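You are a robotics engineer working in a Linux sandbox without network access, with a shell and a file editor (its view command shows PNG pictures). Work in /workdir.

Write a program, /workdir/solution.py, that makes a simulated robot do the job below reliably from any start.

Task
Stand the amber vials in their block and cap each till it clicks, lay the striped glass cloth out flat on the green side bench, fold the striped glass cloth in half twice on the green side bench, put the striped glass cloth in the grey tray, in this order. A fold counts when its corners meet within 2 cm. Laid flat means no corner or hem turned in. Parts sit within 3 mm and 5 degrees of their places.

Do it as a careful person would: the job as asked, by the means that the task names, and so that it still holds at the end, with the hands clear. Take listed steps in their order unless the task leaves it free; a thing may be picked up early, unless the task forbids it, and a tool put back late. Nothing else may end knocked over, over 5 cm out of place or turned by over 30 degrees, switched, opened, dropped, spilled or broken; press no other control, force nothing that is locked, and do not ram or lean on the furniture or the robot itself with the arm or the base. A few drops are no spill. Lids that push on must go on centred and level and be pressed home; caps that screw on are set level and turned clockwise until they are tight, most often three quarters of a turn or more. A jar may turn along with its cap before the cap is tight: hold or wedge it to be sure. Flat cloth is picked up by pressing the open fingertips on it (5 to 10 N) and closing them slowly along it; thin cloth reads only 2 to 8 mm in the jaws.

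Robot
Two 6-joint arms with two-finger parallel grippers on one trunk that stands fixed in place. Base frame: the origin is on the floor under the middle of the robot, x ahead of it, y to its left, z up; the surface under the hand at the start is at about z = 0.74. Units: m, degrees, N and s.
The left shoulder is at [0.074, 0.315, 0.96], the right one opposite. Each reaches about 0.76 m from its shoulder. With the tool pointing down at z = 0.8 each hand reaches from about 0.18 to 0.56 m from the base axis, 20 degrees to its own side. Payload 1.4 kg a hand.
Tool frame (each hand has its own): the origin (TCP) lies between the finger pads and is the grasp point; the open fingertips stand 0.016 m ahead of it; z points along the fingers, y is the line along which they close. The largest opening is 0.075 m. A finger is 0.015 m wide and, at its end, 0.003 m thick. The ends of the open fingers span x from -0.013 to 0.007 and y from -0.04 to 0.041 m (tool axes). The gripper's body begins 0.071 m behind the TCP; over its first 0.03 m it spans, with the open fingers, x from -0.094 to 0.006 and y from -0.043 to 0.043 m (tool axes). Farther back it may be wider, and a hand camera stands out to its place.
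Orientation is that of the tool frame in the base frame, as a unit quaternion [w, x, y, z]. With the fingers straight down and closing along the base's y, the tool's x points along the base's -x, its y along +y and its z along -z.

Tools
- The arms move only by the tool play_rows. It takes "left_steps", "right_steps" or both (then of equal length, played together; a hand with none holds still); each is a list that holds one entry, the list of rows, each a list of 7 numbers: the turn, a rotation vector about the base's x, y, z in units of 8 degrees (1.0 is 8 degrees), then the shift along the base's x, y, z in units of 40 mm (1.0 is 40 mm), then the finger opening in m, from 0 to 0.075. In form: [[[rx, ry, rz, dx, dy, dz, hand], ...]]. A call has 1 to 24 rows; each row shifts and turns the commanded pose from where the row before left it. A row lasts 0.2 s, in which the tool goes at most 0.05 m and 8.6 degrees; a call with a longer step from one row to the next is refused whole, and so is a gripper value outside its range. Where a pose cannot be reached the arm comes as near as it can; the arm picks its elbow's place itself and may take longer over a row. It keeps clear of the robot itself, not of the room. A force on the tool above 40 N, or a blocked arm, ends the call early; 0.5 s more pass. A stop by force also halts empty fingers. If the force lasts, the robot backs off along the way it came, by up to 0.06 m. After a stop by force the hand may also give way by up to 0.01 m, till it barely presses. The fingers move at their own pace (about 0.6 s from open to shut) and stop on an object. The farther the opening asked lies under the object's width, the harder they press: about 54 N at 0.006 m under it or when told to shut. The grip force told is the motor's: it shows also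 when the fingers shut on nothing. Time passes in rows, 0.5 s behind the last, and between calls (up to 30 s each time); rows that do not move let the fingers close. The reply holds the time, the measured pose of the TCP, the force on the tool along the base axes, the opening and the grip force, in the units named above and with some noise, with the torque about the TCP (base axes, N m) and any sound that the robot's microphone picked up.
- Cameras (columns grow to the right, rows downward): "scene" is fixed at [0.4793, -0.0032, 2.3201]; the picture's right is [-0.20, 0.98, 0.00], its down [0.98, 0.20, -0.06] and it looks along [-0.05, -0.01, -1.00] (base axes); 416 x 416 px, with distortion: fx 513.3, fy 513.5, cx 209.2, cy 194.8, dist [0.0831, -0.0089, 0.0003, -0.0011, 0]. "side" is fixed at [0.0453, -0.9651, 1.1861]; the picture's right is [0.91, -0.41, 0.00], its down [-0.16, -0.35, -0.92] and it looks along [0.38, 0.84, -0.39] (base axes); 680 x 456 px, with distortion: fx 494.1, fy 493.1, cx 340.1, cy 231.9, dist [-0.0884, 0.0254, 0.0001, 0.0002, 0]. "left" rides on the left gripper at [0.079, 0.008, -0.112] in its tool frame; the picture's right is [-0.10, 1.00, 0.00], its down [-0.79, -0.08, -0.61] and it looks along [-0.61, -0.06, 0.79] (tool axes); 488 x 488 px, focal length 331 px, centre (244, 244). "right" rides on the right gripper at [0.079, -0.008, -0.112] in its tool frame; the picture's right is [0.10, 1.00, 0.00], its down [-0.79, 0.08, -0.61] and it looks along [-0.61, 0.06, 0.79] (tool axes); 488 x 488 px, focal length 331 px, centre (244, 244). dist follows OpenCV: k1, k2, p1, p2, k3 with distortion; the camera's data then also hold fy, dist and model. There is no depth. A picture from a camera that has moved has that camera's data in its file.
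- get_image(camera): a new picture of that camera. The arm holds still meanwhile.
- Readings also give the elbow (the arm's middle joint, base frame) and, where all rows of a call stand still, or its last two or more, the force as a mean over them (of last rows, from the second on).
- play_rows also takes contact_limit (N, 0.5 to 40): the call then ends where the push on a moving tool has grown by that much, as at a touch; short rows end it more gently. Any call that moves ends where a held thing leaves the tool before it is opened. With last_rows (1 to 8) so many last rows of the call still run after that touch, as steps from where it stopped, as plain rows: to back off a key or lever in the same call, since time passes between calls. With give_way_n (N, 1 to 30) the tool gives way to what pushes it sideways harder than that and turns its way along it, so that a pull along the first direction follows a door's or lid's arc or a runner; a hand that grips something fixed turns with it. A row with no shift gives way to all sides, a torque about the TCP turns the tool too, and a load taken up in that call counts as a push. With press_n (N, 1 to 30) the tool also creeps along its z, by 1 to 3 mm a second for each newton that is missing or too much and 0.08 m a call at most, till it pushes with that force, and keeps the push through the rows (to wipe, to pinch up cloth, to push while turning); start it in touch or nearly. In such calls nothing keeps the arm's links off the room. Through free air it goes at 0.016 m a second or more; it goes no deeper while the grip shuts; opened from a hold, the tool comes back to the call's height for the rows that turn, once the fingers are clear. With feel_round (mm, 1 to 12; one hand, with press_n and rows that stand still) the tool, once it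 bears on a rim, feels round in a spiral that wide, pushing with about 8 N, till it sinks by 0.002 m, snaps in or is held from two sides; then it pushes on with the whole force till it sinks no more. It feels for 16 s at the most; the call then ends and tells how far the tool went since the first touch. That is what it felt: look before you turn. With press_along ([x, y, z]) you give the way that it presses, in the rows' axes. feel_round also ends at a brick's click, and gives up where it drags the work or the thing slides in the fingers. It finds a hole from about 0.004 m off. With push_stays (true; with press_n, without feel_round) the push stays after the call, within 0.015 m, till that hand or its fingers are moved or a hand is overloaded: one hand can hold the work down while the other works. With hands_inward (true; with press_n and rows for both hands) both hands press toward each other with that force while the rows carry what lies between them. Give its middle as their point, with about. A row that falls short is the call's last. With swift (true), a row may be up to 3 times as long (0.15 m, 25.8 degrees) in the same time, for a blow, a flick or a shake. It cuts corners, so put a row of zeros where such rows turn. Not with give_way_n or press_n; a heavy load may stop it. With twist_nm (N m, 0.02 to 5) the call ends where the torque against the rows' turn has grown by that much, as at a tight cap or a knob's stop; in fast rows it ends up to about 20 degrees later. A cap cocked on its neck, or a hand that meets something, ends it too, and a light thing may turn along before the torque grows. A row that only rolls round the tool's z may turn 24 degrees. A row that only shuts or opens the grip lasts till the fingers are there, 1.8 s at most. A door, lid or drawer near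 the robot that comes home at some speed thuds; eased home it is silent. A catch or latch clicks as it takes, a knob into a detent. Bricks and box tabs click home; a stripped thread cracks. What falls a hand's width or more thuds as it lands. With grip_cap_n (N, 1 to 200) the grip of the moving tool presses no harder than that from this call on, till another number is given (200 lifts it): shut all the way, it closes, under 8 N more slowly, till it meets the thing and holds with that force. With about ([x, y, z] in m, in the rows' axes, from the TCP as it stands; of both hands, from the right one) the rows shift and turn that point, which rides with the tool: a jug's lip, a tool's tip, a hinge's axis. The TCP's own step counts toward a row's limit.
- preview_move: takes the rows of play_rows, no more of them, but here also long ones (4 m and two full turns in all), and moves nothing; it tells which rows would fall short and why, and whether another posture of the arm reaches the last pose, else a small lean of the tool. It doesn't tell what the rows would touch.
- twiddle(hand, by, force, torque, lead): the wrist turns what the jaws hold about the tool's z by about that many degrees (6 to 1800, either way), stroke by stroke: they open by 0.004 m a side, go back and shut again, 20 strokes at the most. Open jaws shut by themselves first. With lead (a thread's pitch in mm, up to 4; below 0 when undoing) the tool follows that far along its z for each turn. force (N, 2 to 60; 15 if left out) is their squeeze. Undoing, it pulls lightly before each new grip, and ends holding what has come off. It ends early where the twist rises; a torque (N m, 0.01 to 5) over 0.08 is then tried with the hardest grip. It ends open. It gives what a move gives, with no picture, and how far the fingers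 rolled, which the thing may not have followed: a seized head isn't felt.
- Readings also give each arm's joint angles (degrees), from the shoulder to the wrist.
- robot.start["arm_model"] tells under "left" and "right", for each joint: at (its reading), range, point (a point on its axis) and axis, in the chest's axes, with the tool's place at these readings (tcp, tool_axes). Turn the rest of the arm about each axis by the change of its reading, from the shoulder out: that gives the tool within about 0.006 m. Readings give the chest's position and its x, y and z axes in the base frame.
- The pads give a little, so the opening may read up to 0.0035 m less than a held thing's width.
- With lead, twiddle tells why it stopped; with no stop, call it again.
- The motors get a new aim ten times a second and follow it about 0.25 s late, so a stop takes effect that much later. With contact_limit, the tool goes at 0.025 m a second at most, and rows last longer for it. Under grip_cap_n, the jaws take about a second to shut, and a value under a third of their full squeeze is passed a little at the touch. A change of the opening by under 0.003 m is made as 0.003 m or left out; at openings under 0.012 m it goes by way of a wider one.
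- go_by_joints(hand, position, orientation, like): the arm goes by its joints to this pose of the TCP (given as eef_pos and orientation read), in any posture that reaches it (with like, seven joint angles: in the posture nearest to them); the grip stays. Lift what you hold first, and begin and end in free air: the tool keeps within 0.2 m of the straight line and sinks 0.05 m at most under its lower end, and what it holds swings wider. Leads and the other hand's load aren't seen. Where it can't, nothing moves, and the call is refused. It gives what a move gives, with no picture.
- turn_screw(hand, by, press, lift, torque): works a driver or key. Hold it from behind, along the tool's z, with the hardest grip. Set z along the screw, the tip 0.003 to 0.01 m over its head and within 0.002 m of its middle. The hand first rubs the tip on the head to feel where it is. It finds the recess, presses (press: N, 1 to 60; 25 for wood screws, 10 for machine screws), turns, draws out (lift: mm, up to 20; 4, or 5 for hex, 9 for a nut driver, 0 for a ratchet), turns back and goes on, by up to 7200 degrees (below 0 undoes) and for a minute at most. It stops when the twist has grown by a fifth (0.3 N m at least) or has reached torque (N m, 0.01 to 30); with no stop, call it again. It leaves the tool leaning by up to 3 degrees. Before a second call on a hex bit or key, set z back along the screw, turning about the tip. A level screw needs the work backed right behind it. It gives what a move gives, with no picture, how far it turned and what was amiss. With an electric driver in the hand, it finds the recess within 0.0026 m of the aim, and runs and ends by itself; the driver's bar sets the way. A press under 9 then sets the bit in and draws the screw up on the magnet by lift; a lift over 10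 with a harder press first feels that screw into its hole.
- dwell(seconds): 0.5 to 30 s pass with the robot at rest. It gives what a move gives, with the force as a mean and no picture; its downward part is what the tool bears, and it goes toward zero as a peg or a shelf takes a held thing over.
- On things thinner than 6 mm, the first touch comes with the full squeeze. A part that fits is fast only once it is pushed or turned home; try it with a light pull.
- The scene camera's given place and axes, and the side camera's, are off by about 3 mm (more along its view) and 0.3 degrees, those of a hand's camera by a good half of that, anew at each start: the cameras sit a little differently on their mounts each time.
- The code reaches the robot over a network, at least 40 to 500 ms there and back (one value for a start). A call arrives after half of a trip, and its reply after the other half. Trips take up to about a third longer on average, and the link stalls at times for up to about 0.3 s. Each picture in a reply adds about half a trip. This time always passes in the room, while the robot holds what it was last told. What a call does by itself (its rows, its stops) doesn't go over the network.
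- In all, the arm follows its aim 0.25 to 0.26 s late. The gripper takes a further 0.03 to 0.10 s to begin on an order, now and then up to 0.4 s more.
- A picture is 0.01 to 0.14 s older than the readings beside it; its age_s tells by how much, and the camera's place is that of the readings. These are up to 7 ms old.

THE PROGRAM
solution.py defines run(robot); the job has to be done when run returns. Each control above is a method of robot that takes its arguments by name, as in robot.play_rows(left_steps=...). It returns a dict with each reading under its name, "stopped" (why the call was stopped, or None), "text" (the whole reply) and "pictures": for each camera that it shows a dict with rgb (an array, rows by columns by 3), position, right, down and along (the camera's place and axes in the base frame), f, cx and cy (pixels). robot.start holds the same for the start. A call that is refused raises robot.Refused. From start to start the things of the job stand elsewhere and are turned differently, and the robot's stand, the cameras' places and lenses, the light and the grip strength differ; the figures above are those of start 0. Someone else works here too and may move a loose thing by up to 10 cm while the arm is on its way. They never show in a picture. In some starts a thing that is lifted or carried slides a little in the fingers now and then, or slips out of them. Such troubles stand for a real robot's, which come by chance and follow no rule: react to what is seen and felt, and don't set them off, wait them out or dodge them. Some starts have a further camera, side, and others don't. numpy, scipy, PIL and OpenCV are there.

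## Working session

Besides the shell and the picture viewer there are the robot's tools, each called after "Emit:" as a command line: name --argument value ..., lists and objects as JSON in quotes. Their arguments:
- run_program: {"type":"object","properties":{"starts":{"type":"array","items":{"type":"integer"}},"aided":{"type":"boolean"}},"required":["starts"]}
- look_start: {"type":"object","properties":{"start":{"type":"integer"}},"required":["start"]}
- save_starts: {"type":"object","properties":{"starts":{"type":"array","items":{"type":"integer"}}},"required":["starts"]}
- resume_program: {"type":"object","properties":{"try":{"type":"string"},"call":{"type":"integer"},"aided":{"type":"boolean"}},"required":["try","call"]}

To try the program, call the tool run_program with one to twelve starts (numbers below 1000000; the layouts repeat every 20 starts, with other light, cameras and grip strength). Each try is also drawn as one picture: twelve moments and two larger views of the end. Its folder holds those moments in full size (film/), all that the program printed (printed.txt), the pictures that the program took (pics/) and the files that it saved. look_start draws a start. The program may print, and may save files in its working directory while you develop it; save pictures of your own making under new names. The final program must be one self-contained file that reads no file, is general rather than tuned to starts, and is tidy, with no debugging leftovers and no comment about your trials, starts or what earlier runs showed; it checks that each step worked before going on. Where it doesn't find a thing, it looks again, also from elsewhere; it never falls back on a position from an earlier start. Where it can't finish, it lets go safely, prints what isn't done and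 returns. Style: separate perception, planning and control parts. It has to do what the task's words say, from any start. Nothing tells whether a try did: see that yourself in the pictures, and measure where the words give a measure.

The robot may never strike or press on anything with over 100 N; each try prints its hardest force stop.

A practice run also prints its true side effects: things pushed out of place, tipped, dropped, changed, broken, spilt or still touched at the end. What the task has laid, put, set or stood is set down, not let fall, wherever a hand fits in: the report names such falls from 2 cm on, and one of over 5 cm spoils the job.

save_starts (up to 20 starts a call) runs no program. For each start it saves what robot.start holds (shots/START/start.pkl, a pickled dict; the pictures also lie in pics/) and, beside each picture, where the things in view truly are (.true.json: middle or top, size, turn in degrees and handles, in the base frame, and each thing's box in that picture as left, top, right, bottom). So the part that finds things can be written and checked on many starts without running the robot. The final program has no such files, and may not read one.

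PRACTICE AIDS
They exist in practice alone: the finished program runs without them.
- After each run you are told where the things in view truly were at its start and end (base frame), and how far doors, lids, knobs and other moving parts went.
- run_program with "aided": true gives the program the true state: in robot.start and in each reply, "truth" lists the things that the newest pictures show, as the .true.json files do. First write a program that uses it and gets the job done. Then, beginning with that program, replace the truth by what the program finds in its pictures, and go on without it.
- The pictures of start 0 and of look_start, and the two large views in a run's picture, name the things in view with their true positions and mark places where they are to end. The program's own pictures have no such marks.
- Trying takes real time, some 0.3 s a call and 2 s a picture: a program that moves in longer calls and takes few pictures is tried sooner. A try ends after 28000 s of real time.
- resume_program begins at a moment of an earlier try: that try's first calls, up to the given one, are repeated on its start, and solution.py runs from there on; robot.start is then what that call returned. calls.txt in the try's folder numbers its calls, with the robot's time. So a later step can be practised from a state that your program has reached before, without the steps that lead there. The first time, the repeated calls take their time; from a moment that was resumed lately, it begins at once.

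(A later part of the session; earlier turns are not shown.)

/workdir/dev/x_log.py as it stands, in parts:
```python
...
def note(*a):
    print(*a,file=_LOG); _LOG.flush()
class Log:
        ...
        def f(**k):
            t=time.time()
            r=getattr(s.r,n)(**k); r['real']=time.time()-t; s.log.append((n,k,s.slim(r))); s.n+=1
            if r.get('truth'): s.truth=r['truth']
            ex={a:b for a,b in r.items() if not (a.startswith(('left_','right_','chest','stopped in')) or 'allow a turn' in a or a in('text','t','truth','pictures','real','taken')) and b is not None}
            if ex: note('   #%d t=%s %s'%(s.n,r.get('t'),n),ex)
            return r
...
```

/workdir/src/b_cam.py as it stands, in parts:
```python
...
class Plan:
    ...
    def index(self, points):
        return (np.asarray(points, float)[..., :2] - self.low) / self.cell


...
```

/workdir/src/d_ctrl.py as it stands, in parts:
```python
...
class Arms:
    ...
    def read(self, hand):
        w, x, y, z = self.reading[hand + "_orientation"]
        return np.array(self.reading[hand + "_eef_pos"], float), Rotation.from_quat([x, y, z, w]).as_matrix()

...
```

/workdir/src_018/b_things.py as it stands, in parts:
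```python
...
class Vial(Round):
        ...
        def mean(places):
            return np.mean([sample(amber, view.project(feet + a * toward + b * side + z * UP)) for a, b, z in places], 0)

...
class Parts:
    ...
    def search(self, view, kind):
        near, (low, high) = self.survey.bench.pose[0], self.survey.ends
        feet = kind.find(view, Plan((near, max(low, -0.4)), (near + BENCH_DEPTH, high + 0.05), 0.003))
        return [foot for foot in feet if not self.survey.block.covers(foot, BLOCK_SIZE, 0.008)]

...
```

```bash
cd /workdir; for s in 120 125 134 139 138; do echo == $s; sed -n '/^VIALS/,$p' runs/020_start$s/note.txt | grep -a -B2 "hands were" | head -7 | cut -c1-420; done
```

```text
== 120
  midline [[282.0, -56.0], [617.0, -51.0]]
   #435 t=581.8 play_rows {'left hand out of reach, approached as far as the arm can': 'row 7 (row 7: the arm would meet the other arm; short by 0.038 m and 3.0 degrees)'}
TROUBLE the hands were stopped: left hand out of reach, approached as far as the arm can
--
  midline [[283.0, -57.0], [616.0, -51.0]]
   #446 t=595.7 play_rows {'left hand out of reach, approached as far as the arm can': 'row 7 (row 7: the arm would meet the other arm; short by 0.04 m and 3.0 degrees)'}
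TROUBLE the hands were stopped: left hand out of reach, approached as far as the arm can
== 125
V pair {'along': 0, 'unpinch': 1, 'wide': 0.05, 'side': 1, 'taut': 0.0}
   #278 t=406.8 play_rows {'left hand out of reach, approached as far as the arm can': "row 15 (row 15: the arm would meet the robot's body; short by 0.011 m and 4.0 degrees)", 'right hand out of reach, approached as far as the arm can': "row 15 (row 15: the arm would meet the robot's body; short by 0.012 m and 1.0 degrees)"}
TROUBLE the hands were stopped: left hand out of reach, approached as far as the arm can
--
V pair {'along': 1, 'unpinch': 1, 'wide': 0.05, 'side': -1, 'taut': 0.0}
   #294 t=431.0 play_rows {'left hand out of reach, approached as far as the arm can': "row 15 (row 15: the arm would meet the robot's body; short by 0.008 m and 3.0 degrees)", 'right hand out of reach, approached as far as the arm can': "row 15 (row 15: the arm would meet the robot's body; short by 0.01 m and 1.0 degrees)"}
TROUBLE the hands were stopped: left hand out of reach, approached as far as the arm can
== 134
V pair {'along': 0, 'unpinch': 1, 'wide': 0.05, 'side': 1, 'taut': 0.0}
   #432 t=605.0 play_rows {'left hand out of reach, approached as far as the arm can': "row 12 (row 12: the arm would meet the robot's body; short by 0.017 m and 0.0 degrees)"}
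TROUBLE the hands were stopped: left hand out of reach, approached as far as the arm can
--
V pair {'along': 0, 'unpinch': 1, 'wide': 0.05, 'side': 1, 'taut': 0.024}
   #448 t=626.3 play_rows {'left hand out of reach, approached as far as the arm can': "row 16 (row 16: the arm would meet the robot's body; short by 0.027 m and 0.0 degrees)"}
TROUBLE the hands were stopped: left hand out of reach, approached as far as the arm can
== 139
  pressed ('l', array([-0.,  1.,  1.]), array([-41.,   0.]), np.float64(11.4)) ('r', array([-0.,  1., -1.]), array([42.,  0.]), np.float64(10.8))
   #404 t=547.9 play_rows {'stopped': 'stopped in row 3 (right hand): the held thing left the tool; the commanded pose is now the measured one'}
TROUBLE the hands were stopped: stopped in row 3 (right hand): the held thing left the tool; the commanded pose is now the measured one
--
  midline [[282.0, -57.0], [611.0, -70.0]]
   #501 t=685.3 play_rows {'left hand out of reach, approached as far as the arm can': 'row 6 (row 6: the arm would meet the other arm; short by 0.011 m and 1.0 degrees)'}
TROUBLE the hands were stopped: left hand out of reach, approached as far as the arm can
== 138
  pressed ('l', array([ 3., -2.,  1.]), array([37., 38.]), np.float64(10.8)) ('r', array([-1.,  0., -1.]), array([70., 20.]), np.float64(8.9))
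   #425 t=611.5 play_rows {'stopped': 'stopped in row 4 (left hand): the held thing left the tool; the commanded pose is now the measured one'}
TROUBLE the hands were stopped: stopped in row 4 (left hand): the held thing left the tool; the commanded pose is now the measured one
```

```bash
cd /workdir; cat > dev/sheet.py <<'E'
# sheet.py RUN cols scale start[:first[:last]] ... -> dev/m0.png of the mosaics
import sys,glob,cv2,numpy as np
run,cols,k=sys.argv[1],int(sys.argv[2]),float(sys.argv[3]); ims=[]
for a in sys.argv[4:]:
    p=a.split(':'); fs=sorted(glob.glob('/workdir/runs/%s_start%s/m0*.jpg'%(run,p[0]))+glob.glob('/workdir/runs/%s_start%s/m1*.jpg'%(run,p[0])))
    fs=fs[int(p[1]) if len(p)>1 else 0:int(p[2]) if len(p)>2 else None]
    ims+=[cv2.resize(cv2.imread(f),None,fx=k,fy=k,interpolation=cv2.INTER_AREA) for f in fs]
h,w=ims[0].shape[:2]; ims=[cv2.resize(i,(w,h)) for i in ims]+[np.zeros((h,w,3),np.uint8)]*(-len(ims)%cols)
cv2.imwrite('/workdir/dev/m0.png',np.vstack([np.hstack(ims[i:i+cols]) for i in range(0,len(ims),cols)]))
E
python3 dev/sheet.py 020 5 0.6 120:0:7 123:1:12 139:3:10
```

```text
(no output)
```

View /workdir/dev/m0.png

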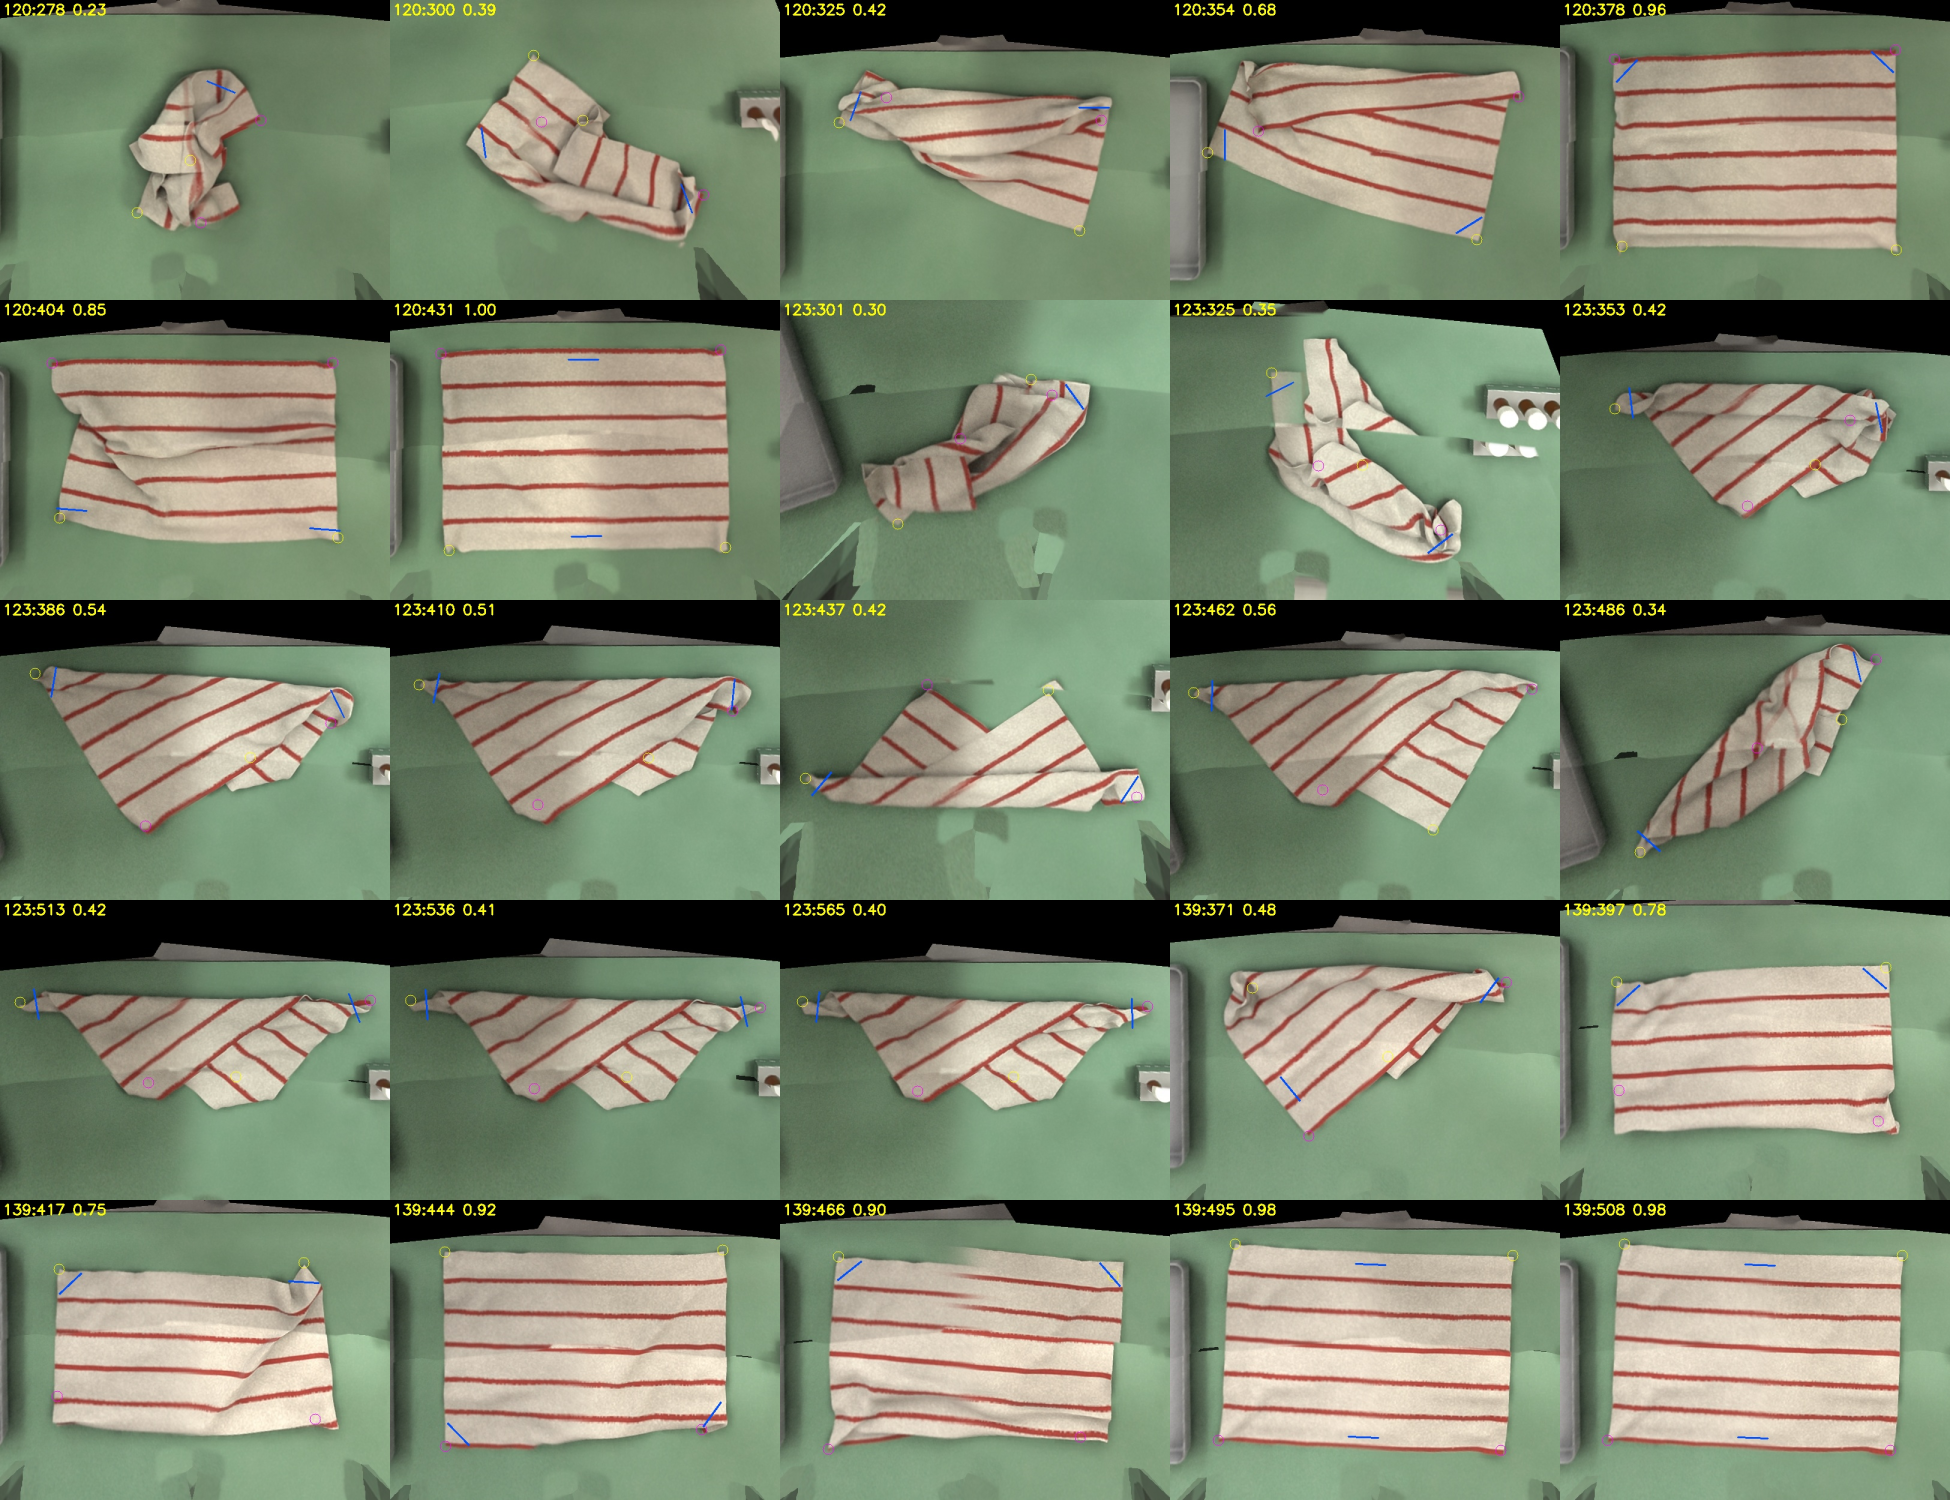

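```bash
cd /workdir; cat > dev/t_hang.py <<'E'
import re,sys,glob,numpy as np
for d in sorted(glob.glob('/workdir/runs/%s_start*'%sys.argv[1])):
    L=open(d+'/note.txt',errors='ignore').read().split('VIALS')[-1].split('\n'); v=None
    for i,l in enumerate(L):
        if l.startswith('V '): v=l
        if l.startswith('T taut') and v.split()[1]==sys.argv[2]:
            C=np.array(eval(re.search(r'\[\[.*\]\]',l).group())); lay=L[i+1].split() if 'lay' in L[i+1] else ['']*9
            nx=next((m for m in L[i+1:] if m.startswith('T look')),None); N=np.array(eval(re.search(r'\[\[.*\]\]',nx).group()))
            o=np.argsort(C[:,2]); O=eval(v[v.index('{'):])
            print(d[-3:],l.split()[3],'a%d u%d w%d t%d'%(O['along'],O['unpinch'],O['wide']*1e3,O['taut']*1e3),L[i-1].split()[-1] if 'taut' in L[i-1] else '',lay[1][:2],lay[-1],'z',*(C[o,2]-740),'x',*C[o,0],'->',*N[o,0],'z',*(N[o,2]-740),nx.split(' top')[0].split()[-1])
E
python3 dev/t_hang.py 020 edge
```

```text
120 339 a1 u1 w50 t12 0.445 -1 0.438 z 80 190 289 377 x 432 401 469 428 -> 565 420 384 327 z 5 9 17 13 0.68
120 367 a0 u1 w50 t12 0.425 1. 0.363 z 67 81 378 382 x 403 449 432 427 -> 299 314 626 632 z 1 1 25 7 0.95
120 389 a0 u1 w50 t12 0.419 -1 0.438 z 81 100 363 363 x 448 449 414 397 -> 579 546 288 287 z 7 16 4 1 0.83
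120 417 a1 u1 w40 t24 0.421 1. 0.363 z 57 67 366 383 x 384 391 429 424 -> 286 292 615 620 z 1 8 5 9 0.98
125 424 a1 u1 w40 t0 0.361 -1 0.378 z 133 288 350 366 x 443 456 405 403 -> 512 417 286 301 z 1 10 1 27 0.49
125 526 a1 u0 w50 t24 0.446 1. 0.363 z 102 242 354 374 x 373 442 439 397 -> 320 474 561 584 z 25 3 1 21 0.64
125 552 a1 u0 w50 t24 0.462 -1 0.378 z 81 242 292 386 x 461 411 414 422 -> 562 383 346 308 z 1 10 10 22 0.67
125 577 a0 u0 w40 t0 0.471 -1 0.378 z 94 215 321 378 x 430 419 442 393 -> 580 416 386 265 z 1 9 10 26 0.65
125 601 a1 u0 w50 t24 0.430 1. 0.363 z 91 312 340 383 x 381 503 454 425 -> 320 571 617 601 z 27 7 8 13 0.69
127 428 a0 u1 w50 t24 0.419 -1 0.423 z 65 110 362 387 x 411 392 384 415 -> 546 518 284 293 z 1 1 9 15 0.86
127 456 a0 u1 w40 t0 0.383 1. 0.363 z 106 116 269 351 x 391 435 435 419 -> 331 369 546 577 z 16 3 1 1 0.68
127 480 a1 u1 w50 t24 0.299 -1 0.423 z 107 116 283 352 x 445 424 379 413 -> 509 540 287 279 z 7 1 1 6 0.71
127 509 a0 u0 w50 t0 0.376 1. 0.363 z 107 123 294 367 x 400 423 445 415 -> 323 377 580 582 z 7 1 1 11 0.68
128 363 a0 u1 w40 t0 0.450 1. 0.363 z 162 190 272 306 x 406 440 423 430 -> 366 437 506 561 z 1 1 4 5 0.57
128 389 a0 u0 w50 t0 0.429 -1 0.423 z 80 93 342 370 x 428 417 400 396 -> 584 602 258 277 z 1 1 1 19 0.95
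128 413 a1 u1 w50 t12 0.403 1. 0.363 z 74 74 348 353 x 397 402 436 442 -> 322 302 616 630 z 1 3 1 1 0.91
128 440 a0 u1 w50 t12 0.430 -1 0.423 z 95 124 355 366 x 395 460 409 395 -> 526 554 274 280 z 1 26 1 4 0.77
128 470 a1 u0 w40 t0 0.410 1. 0.363 z 113 165 295 386 x 325 382 401 443 -> 313 422 527 634 z 2 1 1 21 0.77
128 574 a1 u1 w50 t0 0.463 1. 0.363 z 95 173 294 382 x 420 433 426 415 -> 346 410 531 650 z 2 3 2 1 0.78
128 596 a1 u1 w50 t0 0.402 -1 0.423 z 89 133 341 369 x 429 398 411 381 -> 588 522 286 259 z 1 1 3 5 0.86
128 623 a0 u1 w50 t24 0.438 1. 0.363 z 62 111 364 365 x 428 386 418 439 -> 301 331 581 620 z 3 9 1 1 0.9
128 649 a0 u1 w50 t24 0.419 -1 0.423 z 91 100 368 372 x 408 409 394 398 -> 571 529 274 288 z 1 1 5 9 0.88
129 430 a1 u0 w50 t24 0.336 1. 0.363 z 86 146 362 367 x 417 373 419 440 -> 336 342 605 617 z 1 3 4 5 0.68
129 453 a1 u1 w40 t0 0.285 -1 0.423 z 110 162 257 279 x 436 398 407 417 -> 519 465 362 379 z 4 1 1 1 0.61
129 481 a0 u1 w50 t12 0.404 1. 0.363 z 68 70 361 371 x 419 446 409 433 -> 333 362 589 620 z 1 14 1 1 0.82
129 513 a1 u0 w50 t0 0.336 -1 0.423 z 143 184 311 332 x 456 443 442 358 -> 568 505 323 246 z 1 6 2 1 0.73
129 537 a0 u0 w50 t12 0.377 1. 0.363 z 89 90 349 364 x 438 428 421 429 -> 301 353 605 610 z 6 1 1 10 0.8
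130 382 a1 u1 w40 t12 0.437 1. 0.363 z 182 203 333 371 x 401 425 376 402 -> 433 518 536 566 z 1 1 14 28 0.48
130 408 a0 u0 w50 t12 0.425 -1 0.423 z 87 94 350 370 x 401 428 393 402 -> 566 570 265 277 z 1 1 3 20 0.89
130 433 a0 u0 w40 t12 0.412 1. 0.363 z 76 80 331 359 x 389 405 435 427 -> 309 314 611 616 z 4 4 1 2 0.92
130 457 a1 u1 w40 t0 0.405 -1 0.423 z 88 94 346 367 x 432 456 402 406 -> 582 574 279 283 z 1 1 17 13 0.91
133 442 a1 u1 w50 t12 0.427 1. 0.408 z 159 237 276 360 x 393 433 423 406 -> 412 526 533 595 z 1 24 28 2 0.59
133 468 a1 u0 w40 t0 0.345 -1 0.393 z 76 306 332 354 x 539 455 464 440 -> 646 371 395 323 z 5 1 1 1 0.66
133 494 a1 u1 w50 t12 0.401 1. 0.408 z 84 239 329 355 x 451 446 401 448 -> 371 520 553 665 z 1 32 20 1 0.67
133 523 a1 u0 w50 t0 0.351 -1 0.393 z 108 352 355 371 x 490 433 458 442 -> 613 322 343 324 z 1 1 8 29 0.67
133 547 a0 u0 w40 t12 0.424 1. 0.408 z 79 240 305 336 x 424 464 410 441 -> 341 522 556 647 z 1 1 16 1 0.7
133 691 a1 u1 w40 t0 0.412 -1 0.393 z 206 256 307 371 x 470 415 487 433 -> 514 362 389 316 z 1 1 7 37 0.49
136 330 a1 u0 w50 t0 0.373 1. 0.363 z 67 299 369 375 x 377 436 427 409 -> 308 571 613 573 z 1 1 16 6 0.55
136 355 a0 u0 w40 t12 0.408 -1 0.438 z 58 119 344 381 x 429 421 393 423 -> 600 512 281 261 z 3 12 1 1 0.88
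136 380 a1 u1 w50 t0 0.395 1. 0.363 z 87 161 309 368 x 397 420 451 426 -> 320 428 575 624 z 1 1 1 4 0.8
136 422 a1 u0 w40 t0 0.414 -1 0.438 z 99 99 342 354 x 449 465 407 400 -> 584 584 295 268 z 13 4 1 3 0.9
138 405 a1 u1 w50 t0 0.405 1. 0.408 z 63 206 359 362 x 432 473 467 446 -> 315 535 642 613 z 5 1 1 1 0.69
138 448 a0 u1 w40 t0 0.411 1. 0.408 z 75 201 349 358 x 426 443 474 445 -> 338 504 657 634 z 1 2 1 1 0.73
138 518 a1 u0 w50 t12 0.379 -1 0.393 z 103 172 347 371 x 417 482 397 428 -> 506 563 286 316 z 4 1 4 9 0.77
138 575 a1 u0 w50 t24 0.329 1. 0.408 z 120 160 324 366 x 465 422 481 467 -> 387 441 630 653 z 1 5 1 1 0.61
138 646 a1 u1 w40 t0 0.408 -1 0.393 z 156 205 333 359 x 499 444 442 414 -> 582 446 354 305 z 22 7 3 1 0.58
138 674 a0 u1 w40 t12 0.410 1. 0.408 z 91 203 346 372 x 452 420 430 460 -> 350 545 602 630 z 1 5 3 18 0.67
139 386 a0 u0 w50 t0 0.429 1. 0.363 z 115 132 307 347 x 384 421 448 426 -> 345 369 550 601 z 1 1 1 2 0.74
139 429 a0 u1 w50 t24 0.404 -1 0.438 z 94 124 351 362 x 432 474 395 378 -> 593 565 269 266 z 2 8 1 8 0.91
139 455 a0 u0 w50 t24 0.425 1. 0.363 z 91 94 350 390 x 403 395 425 432 -> 336 303 604 624 z 9 1 3 10 0.83
139 480 a0 u1 w40 t0 0.450 -1 0.438 z 59 78 358 365 x 409 455 393 406 -> 595 612 268 287 z 8 10 1 6 0.97
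```

```bash
cd /workdir; python3 dev/sheet.py 020 6 0.5 127:1:13 128:1:13 129:3:11 130:2:8
```

```text
(no output)
```

View /workdir/dev/m0.png

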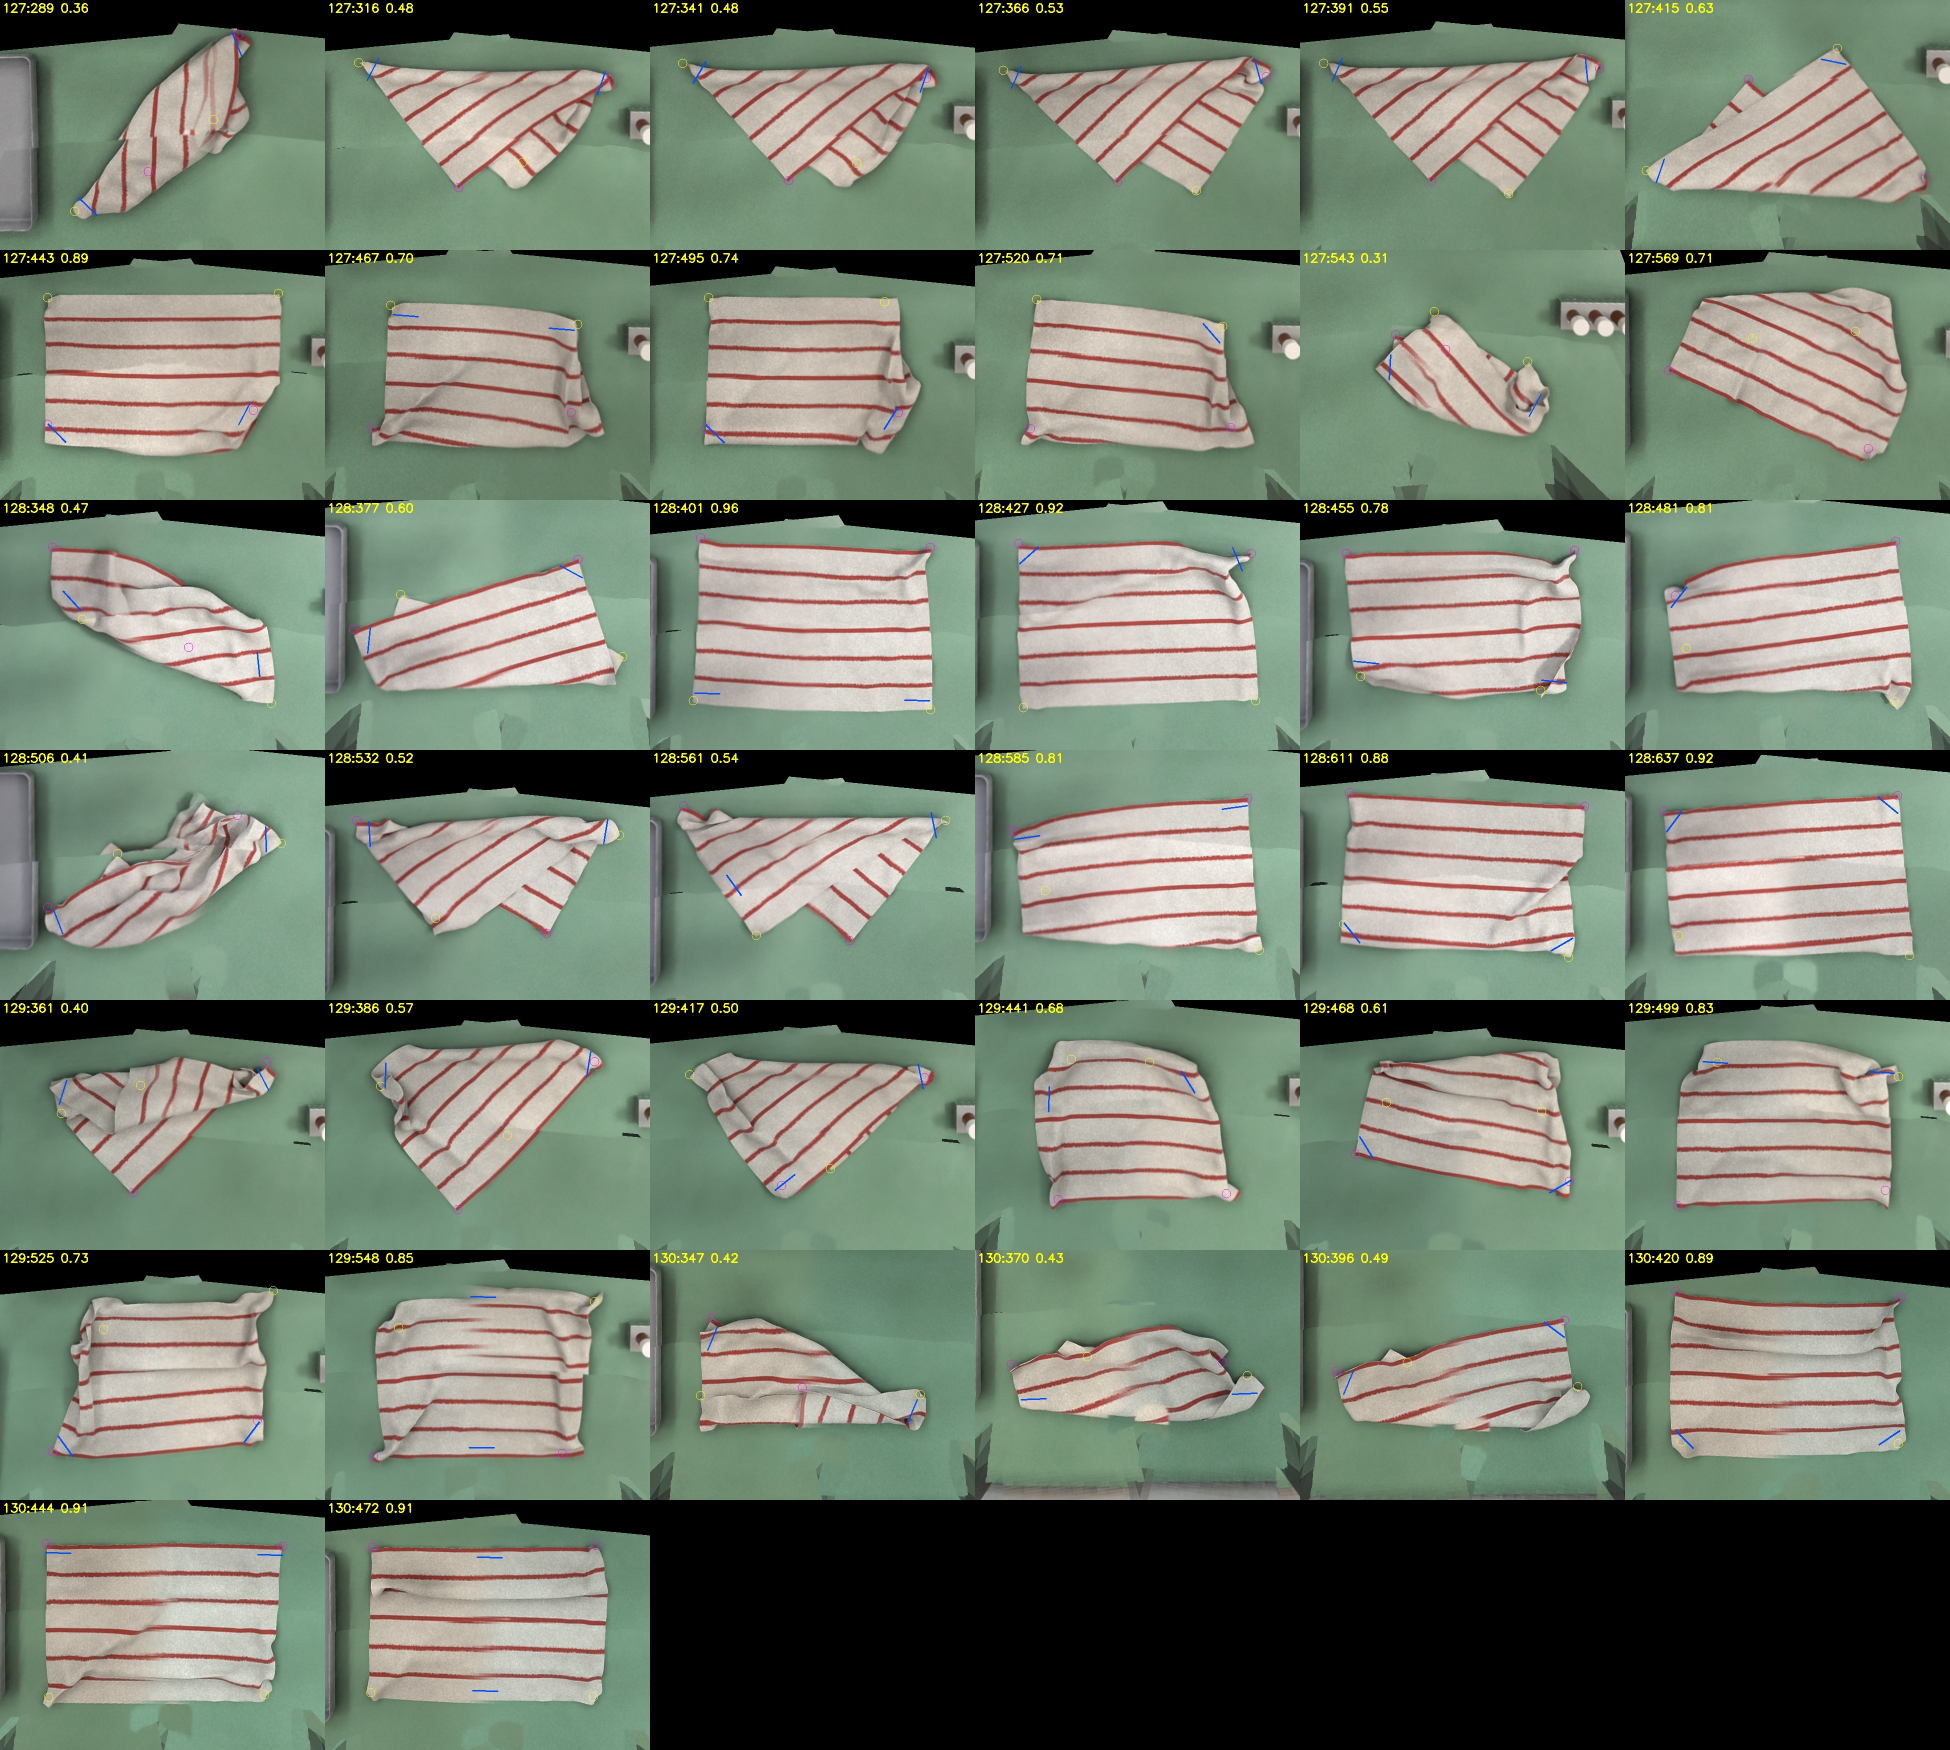

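```bash
cd /workdir; cat dev/pic.py; ls runs/020_start127 | grep -v "^[dm]0\|^d[0-9]" | head -30; for s in 120 123 125 127 128 129 130 133 134 136 138 139; do echo -n "$s:$(ls runs/020_start$s | grep -c side) "; done
```

```text
# pic.py RUN cols size start:n[:cam] ... -> dev/m0.png (last picture at or before logged call n), true corners marked
exec(open('/workdir/dev/lib.py').read())
run,cols,size=sys.argv[1],int(sys.argv[2]),int(sys.argv[3]); ims=[]; cache={}
for a in sys.argv[4:]:
    s,n,*cam=a.split(':')
    if s not in cache: cache[s]=loadpics('/workdir/runs/%s_start%s'%(run,s))
    i,c,p,last,t=[x for x in cache[s][1] if x[0]<=int(n) and (not cam or x[1]==cam[0])][-1]
    im=p['rgb'][:,:,::-1].copy(); k=size/max(im.shape[:2]); im=cv2.resize(im,None,fx=k,fy=k,interpolation=cv2.INTER_AREA)
    cv2.putText(im,'%s:%d %s'%(s,i,c),(4,14),0,.45,(0,255,255),1); ims.append(im)
cv2.imwrite('/workdir/dev/m0.png',grid(ims,cols))
calls.txt
film
film.png
log.pkl
looks.pkl
note.txt
pics
printed.txt
s278_hung_side.png
s303_taut_side.png
s328_taut_side.png
s353_taut_side.png
s379_taut_side.png
s403_taut_side.png
s427_taut_side.png
s455_taut_side.png
s479_taut_side.png
s508_taut_side.png
s532_hung_side.png
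s556_taut_side.png
solution.py
120:9 123:13 125:11 127:12 128:16 129:13 130:7 133:14 134:6 136:6 138:11 139:10 
```

```bash
cd /workdir; cat > dev/sides.py <<'E'
# sides.py RUN cols scale start:n ... -> dev/m0.png of saved side pictures, cropped round the cloth
import sys,glob,cv2,numpy as np
run,cols,k=sys.argv[1],int(sys.argv[2]),float(sys.argv[3]); ims=[]
for a in sys.argv[4:]:
    s,n=a.split(':'); fs=sorted(glob.glob('/workdir/runs/%s_start%s/s*_side.png'%(run,s))); f=min(fs,key=lambda f:abs(int(f.split('/')[-1][1:].split('_')[0])-int(n)))
    im=cv2.imread(f); g=im.astype(int); red=(g[...,2]-g[...,1]>45)&(g[...,2]-g[...,0]>45)&(abs(g[...,1]-g[...,0])<22); y,x=np.nonzero(red); cy,cx=(int(np.median(v)) for v in (y,x))
    im=np.pad(im,((200,200),(200,200),(0,0)))[cy+200-130:cy+200+130,cx+200-130:cx+200+130]; im=cv2.resize(im,None,fx=k,fy=k,interpolation=cv2.INTER_CUBIC)
    cv2.putText(im,s+':'+f.split('/')[-1][1:-9],(4,14),0,.5,(0,255,255),1); ims.append(im)
ims+=[ims[0]*0]*(-len(ims)%cols); cv2.imwrite('/workdir/dev/m0.png',np.vstack([np.hstack(ims[i:i+cols]) for i in range(0,len(ims),cols)]))
E
python3 dev/sides.py 020 5 1.4 127:379 127:428 127:456 127:480 127:509 128:389 128:413 128:440 128:470 128:623 120:367 120:389 120:417 130:433 130:457
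```

```text
numpy/_core/fromnumeric.py:3860: RuntimeWarning: Mean of empty slice.
  return _methods._mean(a, axis=axis, dtype=dtype,
numpy/_core/_methods.py:144: RuntimeWarning: invalid value encountered in scalar divide
  ret = ret.dtype.type(ret / rcount)
Traceback (most recent call last):
  File "/workdir/dev/sides.py", line 6, in <module>
    im=cv2.imread(f); g=im.astype(int); red=(g[...,2]-g[...,1]>45)&(g[...,2]-g[...,0]>45)&(abs(g[...,1]-g[...,0])<22); y,x=np.nonzero(red); cy,cx=(int(np.median(v)) for v in (y,x))
                                                                                                                                            ^^^^^
  File "/workdir/dev/sides.py", line 6, in <genexpr>
    im=cv2.imread(f); g=im.astype(int); red=(g[...,2]-g[...,1]>45)&(g[...,2]-g[...,0]>45)&(abs(g[...,1]-g[...,0])<22); y,x=np.nonzero(red); cy,cx=(int(np.median(v)) for v in (y,x))
                                                                                                                                                   ~~~^^^^^^^^^^^^^^
ValueError: cannot convert float NaN to integer
```

```bash
cd /workdir; python3 - <<'E'
s=open('dev/sides.py').read()
a=s.index("g=im.astype"); b=s.index("\n",a)
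s=s[:a]+"""P=pickle.load(open(os.path.dirname(f)+'/log.pkl','rb'))[0][2]; c=P['pictures']['side']; C=np.array(eval(re.search(r'\\[\\[.*\\]\\]',[l for l in open(os.path.dirname(f)+'/note.txt',errors='ignore') if l.startswith('T ') and abs(int(l.split()[3])-int(f.split('/')[-1][1:].split('_')[0]))<2][0]).group())).mean(0)/1e3-c['position']; cx,cy=(int(c['f']*(C@c[a])/(C@c['along'])+c[o]) for a,o in (('right','cx'),('down','cy')))"""+s[b:]
s=s.replace("import sys,","import re,os,pickle,sys,")
open('dev/sides.py','w').write(s)
E
python3 dev/sides.py 020 5 1.4 127:379 127:428 127:456 127:480 127:509 128:389 128:413 128:440 128:470 128:623 120:367 120:389 120:417 130:433 130:457
```

```text
(no output)
```

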